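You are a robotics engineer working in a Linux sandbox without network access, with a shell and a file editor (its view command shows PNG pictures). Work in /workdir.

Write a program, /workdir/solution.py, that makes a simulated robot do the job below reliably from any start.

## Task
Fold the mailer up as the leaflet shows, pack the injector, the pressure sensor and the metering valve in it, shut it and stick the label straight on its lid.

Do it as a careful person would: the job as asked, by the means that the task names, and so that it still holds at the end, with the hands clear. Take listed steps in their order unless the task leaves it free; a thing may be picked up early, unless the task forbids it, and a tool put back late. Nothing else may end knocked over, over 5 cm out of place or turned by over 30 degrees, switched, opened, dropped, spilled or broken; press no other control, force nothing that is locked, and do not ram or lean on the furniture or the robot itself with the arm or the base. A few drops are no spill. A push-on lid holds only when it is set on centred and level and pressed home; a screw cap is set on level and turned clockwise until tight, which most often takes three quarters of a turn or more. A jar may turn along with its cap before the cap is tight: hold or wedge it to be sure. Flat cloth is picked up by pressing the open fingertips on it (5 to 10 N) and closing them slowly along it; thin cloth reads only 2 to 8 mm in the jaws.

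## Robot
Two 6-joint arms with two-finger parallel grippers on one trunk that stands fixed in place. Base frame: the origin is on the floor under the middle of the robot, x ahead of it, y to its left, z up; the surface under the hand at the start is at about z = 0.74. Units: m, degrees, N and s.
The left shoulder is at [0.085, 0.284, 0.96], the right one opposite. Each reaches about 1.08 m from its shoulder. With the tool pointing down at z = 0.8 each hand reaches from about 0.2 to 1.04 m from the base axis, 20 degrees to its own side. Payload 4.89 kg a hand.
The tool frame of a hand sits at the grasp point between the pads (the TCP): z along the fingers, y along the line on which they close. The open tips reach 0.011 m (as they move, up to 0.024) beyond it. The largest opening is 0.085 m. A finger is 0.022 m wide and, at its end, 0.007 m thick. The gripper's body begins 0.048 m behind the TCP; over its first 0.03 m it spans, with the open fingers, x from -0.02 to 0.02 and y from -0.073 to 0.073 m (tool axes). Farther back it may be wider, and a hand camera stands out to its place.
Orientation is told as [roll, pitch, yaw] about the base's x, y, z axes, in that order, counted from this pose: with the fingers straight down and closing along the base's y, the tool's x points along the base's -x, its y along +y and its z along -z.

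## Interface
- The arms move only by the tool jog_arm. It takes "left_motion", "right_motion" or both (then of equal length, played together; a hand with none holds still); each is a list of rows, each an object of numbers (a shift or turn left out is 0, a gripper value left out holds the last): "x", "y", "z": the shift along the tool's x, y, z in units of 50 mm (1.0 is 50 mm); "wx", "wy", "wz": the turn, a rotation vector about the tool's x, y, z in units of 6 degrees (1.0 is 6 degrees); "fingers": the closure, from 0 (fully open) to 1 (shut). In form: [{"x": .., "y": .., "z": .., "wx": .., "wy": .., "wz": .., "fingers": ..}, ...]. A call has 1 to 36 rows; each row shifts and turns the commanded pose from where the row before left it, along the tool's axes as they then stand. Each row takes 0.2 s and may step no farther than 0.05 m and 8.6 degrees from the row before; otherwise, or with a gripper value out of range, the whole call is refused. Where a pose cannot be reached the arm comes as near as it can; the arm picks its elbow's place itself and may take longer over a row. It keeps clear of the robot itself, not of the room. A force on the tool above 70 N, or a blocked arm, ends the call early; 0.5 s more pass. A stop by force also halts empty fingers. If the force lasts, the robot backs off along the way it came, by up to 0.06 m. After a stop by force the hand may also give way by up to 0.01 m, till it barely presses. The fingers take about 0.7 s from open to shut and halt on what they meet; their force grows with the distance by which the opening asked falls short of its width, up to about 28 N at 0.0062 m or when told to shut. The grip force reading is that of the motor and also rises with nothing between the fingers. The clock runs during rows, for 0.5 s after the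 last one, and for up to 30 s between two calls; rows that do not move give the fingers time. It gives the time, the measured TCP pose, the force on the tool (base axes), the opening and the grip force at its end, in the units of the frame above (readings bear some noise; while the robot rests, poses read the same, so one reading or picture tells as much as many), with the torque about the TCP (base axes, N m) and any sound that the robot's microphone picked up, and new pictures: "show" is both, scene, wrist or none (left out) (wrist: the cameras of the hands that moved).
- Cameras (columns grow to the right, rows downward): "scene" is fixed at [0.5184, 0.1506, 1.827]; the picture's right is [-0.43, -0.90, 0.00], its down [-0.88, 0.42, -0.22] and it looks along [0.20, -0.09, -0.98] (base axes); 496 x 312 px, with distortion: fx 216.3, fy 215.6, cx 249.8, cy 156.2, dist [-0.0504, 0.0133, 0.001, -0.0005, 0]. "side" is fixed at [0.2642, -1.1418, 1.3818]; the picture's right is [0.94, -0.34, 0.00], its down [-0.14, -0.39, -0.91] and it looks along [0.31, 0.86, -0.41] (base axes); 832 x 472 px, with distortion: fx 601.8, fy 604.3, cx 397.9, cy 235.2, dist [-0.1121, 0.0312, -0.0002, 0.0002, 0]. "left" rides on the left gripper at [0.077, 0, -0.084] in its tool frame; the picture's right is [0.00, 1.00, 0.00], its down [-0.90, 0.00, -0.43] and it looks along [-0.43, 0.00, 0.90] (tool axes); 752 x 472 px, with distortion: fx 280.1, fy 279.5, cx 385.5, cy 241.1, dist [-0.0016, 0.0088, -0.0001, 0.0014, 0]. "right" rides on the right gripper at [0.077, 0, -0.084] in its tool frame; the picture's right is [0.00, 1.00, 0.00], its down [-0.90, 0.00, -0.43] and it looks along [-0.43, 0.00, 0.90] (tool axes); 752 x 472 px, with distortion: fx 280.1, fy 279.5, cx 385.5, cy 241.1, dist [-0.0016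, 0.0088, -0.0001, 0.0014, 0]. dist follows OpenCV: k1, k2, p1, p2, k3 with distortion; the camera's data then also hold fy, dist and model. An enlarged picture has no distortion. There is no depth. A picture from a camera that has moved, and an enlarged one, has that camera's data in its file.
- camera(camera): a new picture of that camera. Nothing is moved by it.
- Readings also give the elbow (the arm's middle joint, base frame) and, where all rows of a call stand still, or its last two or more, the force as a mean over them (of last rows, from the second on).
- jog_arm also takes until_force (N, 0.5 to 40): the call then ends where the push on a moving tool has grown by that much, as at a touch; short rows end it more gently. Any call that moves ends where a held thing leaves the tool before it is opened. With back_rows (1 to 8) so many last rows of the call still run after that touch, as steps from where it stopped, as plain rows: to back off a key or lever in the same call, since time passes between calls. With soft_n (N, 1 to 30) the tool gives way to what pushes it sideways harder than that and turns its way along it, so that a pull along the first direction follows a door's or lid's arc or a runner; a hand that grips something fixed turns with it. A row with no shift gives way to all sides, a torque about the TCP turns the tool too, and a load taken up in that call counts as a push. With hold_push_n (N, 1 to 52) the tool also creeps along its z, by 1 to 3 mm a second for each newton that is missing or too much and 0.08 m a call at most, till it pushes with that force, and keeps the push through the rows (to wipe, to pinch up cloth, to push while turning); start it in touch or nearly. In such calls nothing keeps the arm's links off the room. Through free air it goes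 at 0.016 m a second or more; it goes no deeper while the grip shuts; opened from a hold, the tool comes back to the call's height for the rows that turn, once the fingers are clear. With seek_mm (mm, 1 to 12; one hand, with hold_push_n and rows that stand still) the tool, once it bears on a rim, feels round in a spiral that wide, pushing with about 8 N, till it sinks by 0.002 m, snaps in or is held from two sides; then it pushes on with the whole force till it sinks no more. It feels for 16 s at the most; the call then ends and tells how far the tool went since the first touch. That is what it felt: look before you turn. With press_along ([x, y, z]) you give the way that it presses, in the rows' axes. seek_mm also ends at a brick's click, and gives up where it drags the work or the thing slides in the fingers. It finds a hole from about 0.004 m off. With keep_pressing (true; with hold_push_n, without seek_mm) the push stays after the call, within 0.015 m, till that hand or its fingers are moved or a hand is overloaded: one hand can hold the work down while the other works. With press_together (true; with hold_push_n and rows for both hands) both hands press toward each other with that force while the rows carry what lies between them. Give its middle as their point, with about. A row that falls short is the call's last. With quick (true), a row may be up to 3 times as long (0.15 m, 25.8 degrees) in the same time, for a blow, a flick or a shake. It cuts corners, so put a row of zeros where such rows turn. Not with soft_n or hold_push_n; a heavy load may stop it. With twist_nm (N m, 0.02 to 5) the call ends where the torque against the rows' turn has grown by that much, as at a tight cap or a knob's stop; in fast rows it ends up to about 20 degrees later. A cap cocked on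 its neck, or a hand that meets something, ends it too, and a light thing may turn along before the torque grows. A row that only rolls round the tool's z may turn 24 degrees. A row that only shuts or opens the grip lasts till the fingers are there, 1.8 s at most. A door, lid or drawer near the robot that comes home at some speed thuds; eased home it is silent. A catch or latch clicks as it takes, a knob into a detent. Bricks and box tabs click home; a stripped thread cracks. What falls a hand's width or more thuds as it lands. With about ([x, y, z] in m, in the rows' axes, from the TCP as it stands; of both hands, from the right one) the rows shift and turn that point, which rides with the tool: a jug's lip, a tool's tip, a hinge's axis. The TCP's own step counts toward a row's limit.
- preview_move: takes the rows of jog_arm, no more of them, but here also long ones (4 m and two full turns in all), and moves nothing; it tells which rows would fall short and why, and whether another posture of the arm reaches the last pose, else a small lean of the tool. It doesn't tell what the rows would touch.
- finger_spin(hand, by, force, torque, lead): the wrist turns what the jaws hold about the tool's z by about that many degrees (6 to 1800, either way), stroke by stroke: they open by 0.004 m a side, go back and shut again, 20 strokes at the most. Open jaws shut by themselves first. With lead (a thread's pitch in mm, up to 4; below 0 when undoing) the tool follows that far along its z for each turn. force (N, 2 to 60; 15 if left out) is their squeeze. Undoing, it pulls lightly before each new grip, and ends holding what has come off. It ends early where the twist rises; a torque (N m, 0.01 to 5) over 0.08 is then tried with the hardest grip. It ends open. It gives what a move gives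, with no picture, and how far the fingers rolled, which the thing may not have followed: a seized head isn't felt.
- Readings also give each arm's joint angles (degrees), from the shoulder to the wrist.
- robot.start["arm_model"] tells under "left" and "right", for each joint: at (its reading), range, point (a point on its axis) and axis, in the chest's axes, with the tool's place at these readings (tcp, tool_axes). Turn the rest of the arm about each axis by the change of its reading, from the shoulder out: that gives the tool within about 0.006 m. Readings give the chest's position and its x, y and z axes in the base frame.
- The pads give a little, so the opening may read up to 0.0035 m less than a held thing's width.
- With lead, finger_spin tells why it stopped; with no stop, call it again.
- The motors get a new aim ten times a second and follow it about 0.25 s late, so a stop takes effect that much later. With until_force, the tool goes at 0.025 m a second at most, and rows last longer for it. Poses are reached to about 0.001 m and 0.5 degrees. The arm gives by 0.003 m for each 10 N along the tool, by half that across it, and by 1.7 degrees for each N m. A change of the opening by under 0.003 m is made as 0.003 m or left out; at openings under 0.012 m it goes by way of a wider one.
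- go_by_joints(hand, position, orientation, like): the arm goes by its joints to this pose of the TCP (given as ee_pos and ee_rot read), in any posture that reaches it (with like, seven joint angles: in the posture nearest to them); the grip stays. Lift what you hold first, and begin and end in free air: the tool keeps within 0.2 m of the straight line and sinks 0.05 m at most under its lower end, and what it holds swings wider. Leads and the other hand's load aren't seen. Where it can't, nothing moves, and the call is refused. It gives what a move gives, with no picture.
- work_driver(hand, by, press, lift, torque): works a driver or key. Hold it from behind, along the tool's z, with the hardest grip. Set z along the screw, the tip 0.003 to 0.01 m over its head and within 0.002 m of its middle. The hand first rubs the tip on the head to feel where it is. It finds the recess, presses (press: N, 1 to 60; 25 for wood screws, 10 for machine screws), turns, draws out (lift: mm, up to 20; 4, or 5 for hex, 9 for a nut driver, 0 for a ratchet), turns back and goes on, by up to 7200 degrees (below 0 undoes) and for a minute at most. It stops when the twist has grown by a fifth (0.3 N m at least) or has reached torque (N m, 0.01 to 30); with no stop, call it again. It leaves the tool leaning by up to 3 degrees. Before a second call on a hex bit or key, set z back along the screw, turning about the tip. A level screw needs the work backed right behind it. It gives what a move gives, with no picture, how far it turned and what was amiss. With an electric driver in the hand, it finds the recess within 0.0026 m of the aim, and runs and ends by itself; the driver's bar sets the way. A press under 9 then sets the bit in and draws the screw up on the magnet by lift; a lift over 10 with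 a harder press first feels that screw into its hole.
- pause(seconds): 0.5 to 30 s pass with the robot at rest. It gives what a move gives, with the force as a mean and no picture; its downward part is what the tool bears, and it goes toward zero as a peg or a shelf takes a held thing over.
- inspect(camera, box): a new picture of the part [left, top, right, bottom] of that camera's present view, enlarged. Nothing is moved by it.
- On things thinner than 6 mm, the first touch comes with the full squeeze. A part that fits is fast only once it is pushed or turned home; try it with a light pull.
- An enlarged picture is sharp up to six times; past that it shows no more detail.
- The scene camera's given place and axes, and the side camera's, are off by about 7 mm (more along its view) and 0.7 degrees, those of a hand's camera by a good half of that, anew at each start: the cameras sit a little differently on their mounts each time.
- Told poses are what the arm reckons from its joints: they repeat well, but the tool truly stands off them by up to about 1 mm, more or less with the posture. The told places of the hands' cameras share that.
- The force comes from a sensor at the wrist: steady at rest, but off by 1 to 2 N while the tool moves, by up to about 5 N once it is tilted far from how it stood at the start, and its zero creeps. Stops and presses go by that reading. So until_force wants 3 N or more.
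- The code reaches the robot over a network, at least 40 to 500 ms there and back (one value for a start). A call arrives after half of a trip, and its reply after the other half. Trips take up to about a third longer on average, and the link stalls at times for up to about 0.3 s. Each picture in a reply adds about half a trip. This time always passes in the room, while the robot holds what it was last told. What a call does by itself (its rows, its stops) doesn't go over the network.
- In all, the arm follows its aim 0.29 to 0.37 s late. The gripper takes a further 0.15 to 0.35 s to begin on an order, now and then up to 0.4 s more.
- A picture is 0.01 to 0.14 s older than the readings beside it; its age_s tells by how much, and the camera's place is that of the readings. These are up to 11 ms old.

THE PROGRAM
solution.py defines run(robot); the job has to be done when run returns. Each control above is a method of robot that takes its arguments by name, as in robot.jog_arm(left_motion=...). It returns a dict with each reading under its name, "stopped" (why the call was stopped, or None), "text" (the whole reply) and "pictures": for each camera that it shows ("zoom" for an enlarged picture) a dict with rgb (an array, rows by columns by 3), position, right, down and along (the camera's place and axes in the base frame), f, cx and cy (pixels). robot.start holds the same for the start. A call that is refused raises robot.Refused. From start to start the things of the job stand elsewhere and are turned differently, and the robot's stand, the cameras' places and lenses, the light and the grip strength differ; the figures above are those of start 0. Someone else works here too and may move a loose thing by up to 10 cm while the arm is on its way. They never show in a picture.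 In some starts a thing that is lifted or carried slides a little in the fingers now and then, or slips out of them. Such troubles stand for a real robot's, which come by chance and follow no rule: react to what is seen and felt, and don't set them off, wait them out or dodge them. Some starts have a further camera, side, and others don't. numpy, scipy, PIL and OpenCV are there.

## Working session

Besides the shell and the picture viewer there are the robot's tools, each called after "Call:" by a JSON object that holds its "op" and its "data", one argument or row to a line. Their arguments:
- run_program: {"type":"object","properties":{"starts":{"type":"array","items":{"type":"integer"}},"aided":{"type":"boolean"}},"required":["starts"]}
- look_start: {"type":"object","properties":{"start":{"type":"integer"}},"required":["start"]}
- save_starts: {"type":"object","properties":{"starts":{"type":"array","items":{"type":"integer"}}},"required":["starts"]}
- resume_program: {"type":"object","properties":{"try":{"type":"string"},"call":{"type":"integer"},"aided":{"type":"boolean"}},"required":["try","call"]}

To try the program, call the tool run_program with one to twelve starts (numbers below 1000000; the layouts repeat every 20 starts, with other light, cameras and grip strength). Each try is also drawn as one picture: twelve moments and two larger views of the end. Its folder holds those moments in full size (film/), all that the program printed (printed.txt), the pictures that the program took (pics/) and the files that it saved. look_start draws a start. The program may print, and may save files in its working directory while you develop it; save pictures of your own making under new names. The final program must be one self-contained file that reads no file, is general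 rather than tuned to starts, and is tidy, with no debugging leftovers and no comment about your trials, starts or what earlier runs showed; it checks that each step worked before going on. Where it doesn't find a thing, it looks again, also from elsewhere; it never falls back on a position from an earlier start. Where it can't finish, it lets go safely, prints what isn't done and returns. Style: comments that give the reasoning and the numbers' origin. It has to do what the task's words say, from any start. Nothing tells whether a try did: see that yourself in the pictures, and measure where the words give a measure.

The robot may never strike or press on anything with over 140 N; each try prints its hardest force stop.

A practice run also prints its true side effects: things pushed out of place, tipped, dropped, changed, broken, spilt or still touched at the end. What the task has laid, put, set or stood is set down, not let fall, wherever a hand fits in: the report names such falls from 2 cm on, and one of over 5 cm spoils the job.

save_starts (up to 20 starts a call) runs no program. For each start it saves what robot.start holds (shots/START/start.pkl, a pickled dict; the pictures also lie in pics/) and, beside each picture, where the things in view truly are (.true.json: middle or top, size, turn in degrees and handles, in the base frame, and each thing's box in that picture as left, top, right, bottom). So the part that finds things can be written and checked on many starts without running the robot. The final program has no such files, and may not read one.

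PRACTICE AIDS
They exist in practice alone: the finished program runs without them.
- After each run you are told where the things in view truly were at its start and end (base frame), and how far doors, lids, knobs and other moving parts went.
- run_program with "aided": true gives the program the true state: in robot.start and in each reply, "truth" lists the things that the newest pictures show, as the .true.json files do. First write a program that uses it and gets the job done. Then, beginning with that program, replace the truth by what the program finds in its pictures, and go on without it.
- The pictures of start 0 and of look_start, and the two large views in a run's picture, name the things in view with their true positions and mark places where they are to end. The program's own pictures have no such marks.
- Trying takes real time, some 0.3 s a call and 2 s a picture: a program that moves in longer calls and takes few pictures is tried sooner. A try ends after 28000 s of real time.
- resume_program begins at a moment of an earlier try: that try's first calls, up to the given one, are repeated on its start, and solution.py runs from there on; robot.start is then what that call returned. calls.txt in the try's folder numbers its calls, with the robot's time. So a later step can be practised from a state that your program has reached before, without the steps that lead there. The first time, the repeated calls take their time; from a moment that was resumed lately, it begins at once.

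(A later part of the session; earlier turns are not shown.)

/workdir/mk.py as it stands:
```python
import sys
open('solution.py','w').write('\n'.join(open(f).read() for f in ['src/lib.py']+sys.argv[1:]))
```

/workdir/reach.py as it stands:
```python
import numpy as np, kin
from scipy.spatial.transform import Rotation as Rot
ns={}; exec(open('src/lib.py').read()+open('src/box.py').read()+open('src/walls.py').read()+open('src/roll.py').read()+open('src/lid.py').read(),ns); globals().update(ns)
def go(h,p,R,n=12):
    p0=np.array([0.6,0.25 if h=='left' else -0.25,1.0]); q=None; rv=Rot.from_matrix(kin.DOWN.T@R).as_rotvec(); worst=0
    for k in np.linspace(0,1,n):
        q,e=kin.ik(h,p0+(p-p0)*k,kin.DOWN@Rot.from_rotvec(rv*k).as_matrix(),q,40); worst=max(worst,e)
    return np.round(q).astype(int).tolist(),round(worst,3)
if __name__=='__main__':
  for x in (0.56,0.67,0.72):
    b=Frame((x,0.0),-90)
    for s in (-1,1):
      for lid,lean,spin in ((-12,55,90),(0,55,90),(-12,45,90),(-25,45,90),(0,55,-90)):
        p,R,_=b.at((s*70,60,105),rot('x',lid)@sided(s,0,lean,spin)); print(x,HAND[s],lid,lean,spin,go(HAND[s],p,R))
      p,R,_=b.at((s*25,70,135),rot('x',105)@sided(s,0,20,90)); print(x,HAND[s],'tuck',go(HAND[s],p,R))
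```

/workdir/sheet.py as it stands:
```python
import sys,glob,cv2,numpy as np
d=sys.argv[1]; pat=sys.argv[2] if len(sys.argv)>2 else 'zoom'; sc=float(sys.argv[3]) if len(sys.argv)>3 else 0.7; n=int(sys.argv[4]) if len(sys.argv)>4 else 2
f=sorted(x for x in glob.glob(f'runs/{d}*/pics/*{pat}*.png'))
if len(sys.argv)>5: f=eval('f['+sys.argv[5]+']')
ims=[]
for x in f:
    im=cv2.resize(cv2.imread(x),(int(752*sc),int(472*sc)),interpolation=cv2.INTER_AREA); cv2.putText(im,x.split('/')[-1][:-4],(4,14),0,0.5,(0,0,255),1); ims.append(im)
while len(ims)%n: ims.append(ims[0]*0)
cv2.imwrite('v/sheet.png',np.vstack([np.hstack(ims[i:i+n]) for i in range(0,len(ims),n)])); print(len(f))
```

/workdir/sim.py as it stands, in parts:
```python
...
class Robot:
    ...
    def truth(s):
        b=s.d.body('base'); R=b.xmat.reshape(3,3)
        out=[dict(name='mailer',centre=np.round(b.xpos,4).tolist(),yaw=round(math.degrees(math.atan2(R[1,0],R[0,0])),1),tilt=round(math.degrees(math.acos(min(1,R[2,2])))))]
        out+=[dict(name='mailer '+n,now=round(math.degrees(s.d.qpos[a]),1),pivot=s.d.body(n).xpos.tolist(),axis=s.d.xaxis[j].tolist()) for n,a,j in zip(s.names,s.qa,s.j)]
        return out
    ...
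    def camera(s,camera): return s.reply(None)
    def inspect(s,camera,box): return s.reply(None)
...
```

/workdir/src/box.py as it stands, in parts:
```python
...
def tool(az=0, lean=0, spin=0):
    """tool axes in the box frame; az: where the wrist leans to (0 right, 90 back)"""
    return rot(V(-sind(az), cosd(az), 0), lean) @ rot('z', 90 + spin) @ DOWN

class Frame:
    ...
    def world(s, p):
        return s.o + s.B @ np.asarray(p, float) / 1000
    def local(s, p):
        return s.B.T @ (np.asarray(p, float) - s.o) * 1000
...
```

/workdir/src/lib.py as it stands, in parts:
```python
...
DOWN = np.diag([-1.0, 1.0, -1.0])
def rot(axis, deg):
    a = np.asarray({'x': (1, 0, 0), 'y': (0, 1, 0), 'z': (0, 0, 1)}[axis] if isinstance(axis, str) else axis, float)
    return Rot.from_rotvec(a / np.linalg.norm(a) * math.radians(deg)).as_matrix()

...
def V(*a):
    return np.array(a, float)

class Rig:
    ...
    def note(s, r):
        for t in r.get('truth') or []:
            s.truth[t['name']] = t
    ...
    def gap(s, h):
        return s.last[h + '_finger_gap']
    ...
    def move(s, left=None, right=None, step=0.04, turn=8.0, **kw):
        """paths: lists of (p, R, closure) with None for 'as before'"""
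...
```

```bash
cd /workdir && paste <(sed -n '126,150p' runs/038_start14/calls.txt | cut -c1-60) <(sed -n '126,150p' runs/039_start14/calls.txt | cut -c1-60); ls runs/039_start14 runs/039_start14/film; sed -n 12,18p runs/038_start14/printed.txt | cut -c1-200
```

```text
126 288.3 s jog_arm	126 288.3 s jog_arm
127 288.4 s camera	127 288.4 s camera
128 292.0 s jog_arm	128 292.0 s jog_arm
129 296.0 s jog_arm	129 296.0 s jog_arm
130 298.6 s jog_arm	130 298.6 s jog_arm
131 300.9 s jog_arm	131 300.9 s jog_arm
132 301.1 s camera	132 301.1 s camera
133 301.4 s inspect	133 301.4 s inspect
134 305.1 s jog_arm	134 305.1 s jog_arm
135 306.7 s jog_arm	135 306.7 s jog_arm
136 310.6 s jog_arm	136 310.6 s jog_arm
137 310.7 s inspect	137 310.7 s inspect
138 310.9 s camera	138 310.9 s camera
139 314.3 s jog_arm	139 314.3 s jog_arm
140 315.9 s jog_arm	140 315.9 s jog_arm
141 317.8 s jog_arm	141 317.8 s jog_arm
142 324.2 s jog_arm	142 320.2 s jog_arm
143 326.0 s jog_arm	143 322.3 s jog_arm
144 327.6 s jog_arm	144 324.0 s jog_arm
145 329.5 s jog_arm	145 325.8 s jog_arm
146 333.7 s jog_arm	146 330.1 s jog_arm
147 337.2 s jog_arm	147 333.6 s jog_arm
148 338.9 s jog_arm	148 335.2 s jog_arm
149 340.7 s jog_arm	149 337.1 s jog_arm
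150 346.8 s jog_arm	150 341.9 s jog_arm
runs/039_start14:
calls.txt
film
film.png
pics
printed.txt
solution.py

runs/039_start14/film:
00_286s.png
01_305s.png
02_322s.png
03_342s.png
04_360s.png
05_377s.png
06_377s.png
07_377s.png
08_398s.png
09_421s.png
10_422s.png
11_423s.png
[down [43.3 21.3 13.1]] t=326 riw=85 bw=89 rwt=94 row=90 fw=89 rlw=93 lid=-30 liw=86 tf=70 lwt=94 (0.649 -0.032 -94.0 t0) L F[0, -2, 0] e0 g22 R F[0, 1, 0] e1 g0
[open] t=328 riw=85 bw=89 rwt=94 row=90 fw=89 rlw=93 lid=-30 liw=86 tf=70 lwt=94 (0.649 -0.032 -94.0 t0) L F[-1, -1, -1] e0 g28 R F[0, 0, 0] e1 g0
[packed] t=334 lwt=94 llw=93 low=90 lfe=89 liw=86 rlw=93 rwt=94 row=90 riw=85 tf=70 (0.649 -0.032 -94.0 t0) L F[1, 0, 0] e1 g28 R F[0, 0, 0] e1 g0
     metering valve [47. 20. 14.] -180 0
     pressure sensor [-349.  129.   12.] 20 8
     injector [-356.  -25.   10.] 10 12
[gripped] t=339 rlw=93 rwt=94 row=90 riw=85 tf=70 lid=-30 fw=89 bw=89 low=90 llw=93 (0.649 -0.032 -94.0 t0) L F[0, 0, 0] e1 g22 R F[0, 0, 0] e1 g0
```

```bash
cd /workdir
cat > src/label.py <<'E'

def zoom_at(g, cam, P, span, pic=None):
    c = pic or g.robot.camera(camera=cam)['pictures'][cam]
    p = V(*P) - V(*c['position']); z = p @ c['along']
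    x, y, w = c['f'] * (p @ c['right']) / z + c['cx'], c['f'] * (p @ c['down']) / z + c['cy'], span / z * c['f'] / 2
    r = g.robot.inspect(camera=cam, box=[int(x - w), int(y - w * 0.63), int(x + w), int(y + w * 0.63)]); g.note(r)
def lab(g, tag, b):
    t = g.truth['label']
    print(f"   [{tag}] label {b.local(t['centre']).round()} yaw {t['yaw'] - b.yaw} tilt {t['tilt']} z {t['foot_top_z']} size {t['size']}  RF {g.last['right_contact_force']} g {g.gap('right')} LF {g.last['left_contact_force']}")

PITCH = 30
def take_label(g, f):
    T = tool(-90, 90 - PITCH, 90)
    at = lambda v, z, gap: f.at((0, v, z), T, gap)
    see = lambda tag: (zoom_at(g, 'left', f.world((0, -20, 0)), 0.2), lab(g, tag, f))
    g.move(right=[f.at((0, -90, 110), tool(-90, 30, 90), 30), at(-60, 25, 30), at(-19, 0, 30)]); see('at')
    g.move(right=[at(-19, 0, 0), (), (), ()]); see('pinched')
    g.move(right=[at(-24, 4, 0), at(-34, 14, 0)], step=0.003); see('pull')
    g.move(right=[at(-55, 35, 0)], step=0.005); see('pull2')
    g.move(right=[at(-80, 70, 0), (), ()], step=0.01); see('free')
E
cat > src/r8.py <<'E'
def run(robot):
    g = Rig(robot)
    g.note(robot.camera(camera='scene'))
    t = g.truth['label']
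    f = Frame(t['centre'], t['yaw'], 0.816)
    R = f.B @ tool(180, 50, -90)
    cam = f.world((0, -20, 0)) - R @ V(-0.43, 0, 0.9) * 0.24
    R = f.B @ tool(180, 25, 90)
    cam = f.world((0, -20, 0)) - R @ V(-0.43, 0, 0.9) * 0.26
    g.move(left=[(V(0.7, 0.1, 1.0), DOWN), (cam - R @ V(0.077, 0, -0.084), R, 0)], right=[(V(0.55, -0.33, 1.0), DOWN)])
    take_label(g, f)
E
python3 mk.py src/box.py src/walls.py src/roll.py src/lid.py src/label.py src/r8.py; python3 - <<'E'
from reach import *
f=Frame((0.722,-0.403),-114,0.816)
R = f.B @ tool(180, 25, 90); cam = f.world((0, -20, 0)) - R @ V(-0.43, 0, 0.9) * 0.26; p=cam - R @ V(0.077, 0, -0.084); print(p,cam,go('left',p,R))
p,R,_=f.at((0,-19,0),tool(-90,60,90)); print(p,go('right',p,R))
E
```

```text
[ 0.71668497 -0.3657659   0.96665328] [ 0.70273969 -0.3970875   1.07532474] ([37, 97, 2, 35, 65, 106], np.float64(0.59))
[ 0.68587902 -0.3869179   0.82785839] ([-2, 47, 123, 228, 109, -79], np.float64(0.0))
```

```bash
cd /workdir && python3 - <<'E'
s=open('src/r8.py').read()
a=s.index("    R = f.B @ tool(180, 50"); b=s.index("    g.move(left")
s=s[:a]+'''    R = rot('z', -90) @ tool(180, 42, -90)
    cam = f.world((0, -20, 0)) - R @ V(-0.43, 0, 0.9) * 0.33
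'''+s[b:]
open('src/r8.py','w').write(s)
from reach import *
f=Frame((0.722,-0.403),-114,0.816)
R = rot('z',-90) @ tool(180, 42, -90); cam = f.world((0, -20, 0)) - R @ V(-0.43, 0, 0.9) * 0.33; p=cam - R @ V(0.077, 0, -0.084); print(p,cam,go('left',p,R))
E
python3 mk.py src/box.py src/walls.py src/roll.py src/lid.py src/label.py src/r8.py
```

```text
[ 0.70372909 -0.20411035  0.93086327] [ 0.70372909 -0.09068123  0.94176438] ([26, 51, 63, 135, 53, -57], np.float64(0.0))
```

Call:
{"op": "resume_program", "data": {
  "try": "039_start14",
  "call": 183,
  "aided": true
}}

```text
start 14: the program ran to its end; ended at 443 s after 17 calls; force stops 0; side effects: none; picture: runs/040_start14/film.png
truly, at the start (base frame, m): mailer middle [0.715, -0.007, 0.741], turned -85.0 degrees; injector middle [0.649, 0.325, 0.75], turned -84.0 degrees; mailer inside top [0.719, -0.007, 0.743], turned -85.0 degrees; pressure sensor middle [0.802, 0.307, 0.752], turned -74.0 degrees; metering valve middle [0.89, 0.216, 0.751], turned -115.0 degrees; label middle [0.722, -0.403, 0.816], turned -114.0 degrees; mailer right front ear middle [0.651, -0.134, 0.741], turned to -0.0 degrees (shut 90.0, open 0.0); mailer right inner wall middle [0.73, -0.195, 0.741], turned to 0.0 degrees (shut 90.0, open 0.0); mailer right wall top middle [0.728, -0.167, 0.741], turned to 0.0 degrees (shut 90.0, open 0.0); mailer right outer wall middle [0.725, -0.137, 0.741], turned to -0.0 degrees (shut 90.0, open 0.0); mailer front wall middle [0.64, -0.013, 0.741], turned to 0.0 degrees (shut 90.0, open 0.0); mailer right back ear middle [0.798, -0.122, 0.741], turned to 0.0 degrees (shut 90.0, open 0.0); label feeder middle [0.77, -0.424, 0.777], turned -114.0 degrees; mailer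 left inner wall middle [0.7, 0.181, 0.741], turned to 0.0 degrees (shut 90.0, open 0.0); mailer left wall top middle [0.702, 0.152, 0.741], turned to -0.0 degrees (shut 90.0, open 0.0); mailer left outer wall middle [0.704, 0.122, 0.741], turned to -0.0 degrees (shut 90.0, open 0.0)
truly, at the end (base frame, m): mailer middle [0.649, -0.032, 0.741], turned -94.0 degrees; injector middle [0.649, 0.325, 0.75], turned -84.0 degrees; pressure sensor middle [0.802, 0.307, 0.752], turned -74.0 degrees; metering valve middle [0.858, 0.141, 0.758], turned -99.0 degrees; label middle [0.663, -0.374, 0.866], turned -111.0 degrees; label feeder middle [0.69, -0.383, 0.803], turned -111.0 degrees; mailer right wall top middle [0.643, -0.132, 0.794], turned to 93.9 degrees (shut 90.0, open 0.0); mailer right outer wall middle [0.642, -0.136, 0.768], turned to 89.5 degrees (shut 90.0, open 0.0); mailer right lid wing middle [0.644, -0.123, 0.773], turned to 92.8 degrees (shut 90.0, open 0.0); mailer right inner wall middle [0.643, -0.129, 0.768], turned to 85.3 degrees (shut 90.0, open 0.0); mailer lid middle [0.65, -0.032, 0.792], turned to 91.5 degrees (shut 90.0, open 0.0); mailer back wall middle [0.698, -0.036, 0.768], turned to 91.2 degrees (shut 90.0, open 0.0); mailer tuck flap middle [0.603, -0.029, 0.767], turned to 88.0 degrees (shut 90.0, open 0.0); mailer front wall middle [0.6, -0.029, 0.768], turned to 89.2 degrees (shut 90.0, open 0.0); mailer left wall top middle [0.656, 0.068, 0.794], turned to 93.5 degrees (shut 90.0, open 0.0); mailer left lid wing middle [0.657, 0.058, 0.773], turned to 93.3 degrees (shut 90.0, open 0.0)
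truly, parts that move: mailer right front ear turns from 90 (shut) to 0 (open) degrees: -0 at the start, -0 to 89.4 on the way, 89.4 at the end; mailer right inner wall turns from 90 (shut) to 0 (open) degrees: 0 at the start, 0 to 85.3 on the way, 85.3 at the end; mailer right wall top turns from 90 (shut) to 0 (open) degrees: 0 at the start, 0 to 93.9 on the way, 93.9 at the end; mailer right outer wall turns from 90 (shut) to 0 (open) degrees: -0 at the start, -0 to 89.5 on the way, 89.5 at the end; mailer front wall turns from 90 (shut) to 0 (open) degrees: 0 at the start, 0 to 89.4 on the way, 89.2 at the end; mailer right back ear turns from 90 (shut) to 0 (open) degrees: 0 at the start, 0 to 89.4 on the way, 89.4 at the end; mailer left inner wall turns from 90 (shut) to 0 (open) degrees: 0 at the start, 0 to 85.7 on the way, 85.7 at the end; mailer left wall top turns from 90 (shut) to 0 (open) degrees: -0 at the start, -0 to 93.5 on the way, 93.5 at the end
   [at] label [0. 0. 0.] yaw 0.0 tilt 0 z [0.815, 0.816] size [0.09, 0.06, 0.0]  RF [-0.1, 0.7, 1.4] g 0.0301 LF [0.4, -1.9, 1.1]
   [pinched] label [0. 0. 4.] yaw 0.0 tilt 0 z [0.815, 0.825] size [0.09, 0.06, 0.0]  RF [2.9, -1.1, 8.8] g 0.0007 LF [0.4, -2.0, 1.2]
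   [pull] label [ -0. -17.   8.] yaw 1.0 tilt 2 z [0.818, 0.831] size [0.09, 0.06, 0.0]  RF [2.4, -0.4, -10.7] g 0.0007 LF [0.3, -1.8, 1.4]
   [pull2] label [ -0. -36.  26.] yaw 2.0 tilt 13 z [0.832, 0.852] size [0.09, 0.06, 0.0]  RF [3.4, -0.5, -11.9] g 0.0013 LF [0.3, -1.8, 1.2]
   [free] label [ -3. -65.  50.] yaw 3.0 tilt 29 z [0.846, 0.886] size [0.09, 0.06, 0.0]  RF [2.3, 2.6, -10.7] g 0.0016 LF [0.3, -1.6, 1.0]
```

```bash
cd /workdir && python3 sheet.py 040 zoom 0.8 2
```

```text
5
```

View /workdir/v/sheet.png

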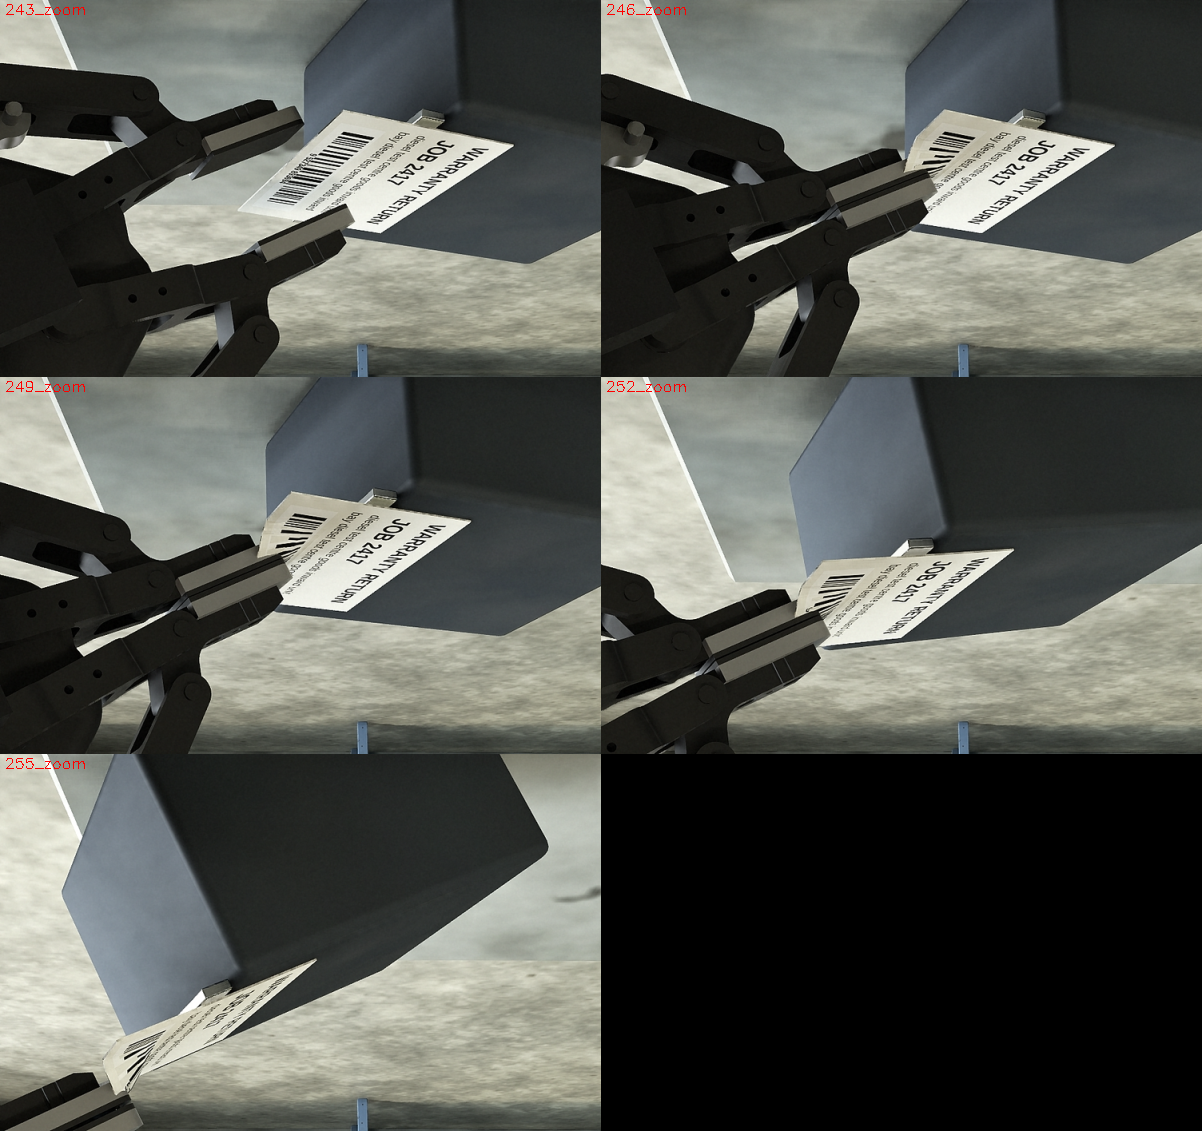

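```bash
cd /workdir && cat src/lib.py && cat src/box.py
```

```text
import math, pickle
import numpy as np, cv2
from scipy.spatial.transform import Rotation as Rot

DOWN = np.diag([-1.0, 1.0, -1.0])

def rot(axis, deg):
    a = np.asarray({'x': (1, 0, 0), 'y': (0, 1, 0), 'z': (0, 0, 1)}[axis] if isinstance(axis, str) else axis, float)
    return Rot.from_rotvec(a / np.linalg.norm(a) * math.radians(deg)).as_matrix()

def from_rpy(r, p, y):
    return rot('z', y) @ rot('y', p) @ rot('x', r) @ DOWN

def to_rpy(R):
    return Rot.from_matrix(R @ DOWN.T).as_euler('xyz', degrees=True)

def V(*a):
    return np.array(a, float)

class Rig:
    def __init__(s, robot):
        s.robot = robot
        s.last = robot.start
        s.cmd = {h: s.pose(h) for h in ('left', 'right')}
        s.truth = {}
        s.note(robot.start)
    def note(s, r):
        for t in r.get('truth') or []:
            s.truth[t['name']] = t
    def pose(s, h):
        return V(*s.last[h + '_ee_pos']), from_rpy(*s.last[h + '_ee_rot'])
    def force(s, h):
        return V(*s.last[h + '_contact_force'])
    def gap(s, h):
        return s.last[h + '_finger_gap']
    def sync(s, h):
        s.cmd[h] = s.pose(h)
    def move(s, left=None, right=None, step=0.04, turn=8.0, **kw):
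        """paths: lists of (p, R, closure) with None for 'as before'"""
        paths = {h: p for h, p in (('left', left), ('right', right)) if p is not None}
        n = max(len(p) for p in paths.values())
        rows = {h: [] for h in paths}
        cur = {h: s.cmd[h] for h in paths}
        for i in range(n):
            seg, k = {}, 1
            for h, path in paths.items():
                w = tuple(path[i]) + (None,) * 3 if i < len(path) else (None,) * 3
                p0, R0 = cur[h]
                p1 = p0 if w[0] is None else np.asarray(w[0], float)
                R1 = R0 if w[1] is None else w[1]
                rv = Rot.from_matrix(R0.T @ R1).as_rotvec()
                k = max(k, math.ceil(np.linalg.norm(p1 - p0) / step - 1e-6), math.ceil(np.degrees(np.linalg.norm(rv)) / turn - 1e-6))
                seg[h] = (p0, R0, p1, rv, w[2]); cur[h] = (p1, R1)
            for h, (p0, R0, p1, rv, g) in seg.items():
                for j in range(k):
                    R = R0 @ Rot.from_rotvec(rv * j / k).as_matrix()
                    d = R.T @ (p1 - p0) / k / 0.05
                    w = np.degrees(rv) / k / 6
                    row = dict(zip(('x', 'y', 'z', 'wx', 'wy', 'wz'), map(float, np.r_[d, w])))
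                    if g is not None:
                        row['fingers'] = float(g)
                    rows[h].append(row)
        N = len(next(iter(rows.values())))
        for a in range(0, N, 36):
            r = s.robot.jog_arm(**{h + '_motion': rows[h][a:a + 36] for h in rows}, **kw)
            s.last = r; s.note(r)
            extra = [l[:200] for l in r['text'].split('\n') if not l.startswith(('left_', 'right_', 'chest', 'clock', 'left joints', 'right joints'))]
            if extra: print('   >>', extra)
            elif r['stopped']: print('   >>', r['stopped'])
            if r['stopped']:
                for h in paths: s.sync(h)
                return r
        s.cmd.update(cur)
        return r
    def say(s, tag='', hands=('left', 'right')):
        r = s.last
        out = f"[{tag}] t={r['clock']}"
        for h in ([hands] if isinstance(hands, str) else hands):
            e = (s.pose(h)[0] - s.cmd[h][0]) * 1000
            out += f" | {h[0].upper()} {r[h+'_ee_pos']} {r[h+'_ee_rot']} e={np.round(e,1).tolist()} F={r[h+'_contact_force']} g={r[h+'_finger_gap']}"
        if r['stopped']: out += ' STOP: ' + str(r['stopped'])[:70]
        extra = [l for l in r['text'].split('\n') if not l.startswith(('left_', 'right_', 'chest', 'clock', 'left joints', 'right joints', 'stopped'))]
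        print(out, extra if extra else '')
    def angles(s, r=None):
        r = r or s.last
        print('   ang:', {t['name'][7:]: t['now'] for t in r.get('truth') or [] if abs(t.get('now', 0)) > 0.9}, [(t['centre'], t['yaw'], t['tilt']) for t in r.get('truth') or [] if t['name'] == 'mailer'])

SHUT, PAD_X, PAD_Y = 1.0, 11.0, 6.7
def sind(a): return math.sin(math.radians(a))
def cosd(a): return math.cos(math.radians(a))
def reach_of_tips(gap):
    return 10.5 + math.sqrt(57.5 ** 2 - (gap / 2 - 5.7) ** 2) - 44

def tool(az=0, lean=0, spin=0):
    """tool axes in the box frame; az: where the wrist leans to (0 right, 90 back)"""
    return rot(V(-sind(az), cosd(az), 0), lean) @ rot('z', 90 + spin) @ DOWN

class Frame:
    def __init__(s, xy, yaw, z=0.74):
        s.o, s.yaw, s.B = V(xy[0], xy[1], z), yaw, rot('z', yaw)
    def world(s, p):
        return s.o + s.B @ np.asarray(p, float) / 1000
    def local(s, p):
        return s.B.T @ (np.asarray(p, float) - s.o) * 1000
    def at(s, p, T, gap=0.0, on=None, finger=None):
        """finger: a direction that picks the one finger whose tip is meant"""
        p = np.asarray(p, float)
        half = PAD_Y + gap / 2 if finger is None else PAD_Y / 2
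        if on is not None:
            n = np.asarray(on, float)
            p = p + n * (PAD_X * abs(n @ T[:, 0]) + half * abs(n @ T[:, 1]))
        if finger is not None:
            p = p - T[:, 1] * np.sign(T[:, 1] @ np.asarray(finger, float)) * (gap + PAD_Y) / 2
        return s.world(p - T[:, 2] * reach_of_tips(gap)), s.B @ T, 1 - gap / 85
UP = V(0, 0, 1)
def truth_frame(g):
    t = g.truth['mailer']
    return Frame(t['centre'], t['yaw'])
def dbg(g, tag, az=30, el=25, pic=1, **kw):
    r = g.last
    short = lambda n: ''.join(w[0] for w in n.split()[1:]) if n.count(' ') > 1 else n[7:]
    ang = ' '.join(f"{short(t['name'])}={t['now']:.0f}" for t in r.get('truth') or [] if abs(t.get('now', 0)) > 1.5)
    box = [f"({t['centre'][0]:.3f} {t['centre'][1]:.3f} {t['yaw']} t{t['tilt']})" for t in r.get('truth') or [] if t['name'] == 'mailer']
    hands = ' '.join(f"{h[0].upper()} F{np.round(g.force(h)).astype(int).tolist()} e{np.linalg.norm(g.pose(h)[0] - g.cmd[h][0]) * 1000:.0f} g{g.gap(h) * 1000:.0f}" for h in ('left', 'right'))
    print(f"[{tag}] t={r['clock']:.0f} {ang} {''.join(box)} {hands}")
    if 'SIM' in globals():
        g.robot.contacts()
        if pic: g.robot.shot(tag, az, el, **kw)
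    elif pic == 2:
        c = g.side = getattr(g, 'side', None) or (g.robot.start.get('pictures') or {}).get('side') or g.robot.camera(camera='side')['pictures']['side']
        b = truth_frame(g); p = b.world(kw.get('at', (0, 0, 50))) - V(*c['position']); z = p @ c['along']
        x, y, w = c['f'] * (p @ c['right']) / z + c['cx'], c['f'] * (p @ c['down']) / z + c['cy'], kw.get('span', 0.5) / z * c['f'] / 2
        g.robot.inspect(camera='side', box=[int(x - w), int(y - w * 0.63), int(x + w), int(y + w * 0.63)])
def save(g, name):
    if 'SIM' in globals(): g.robot.save(name)
```

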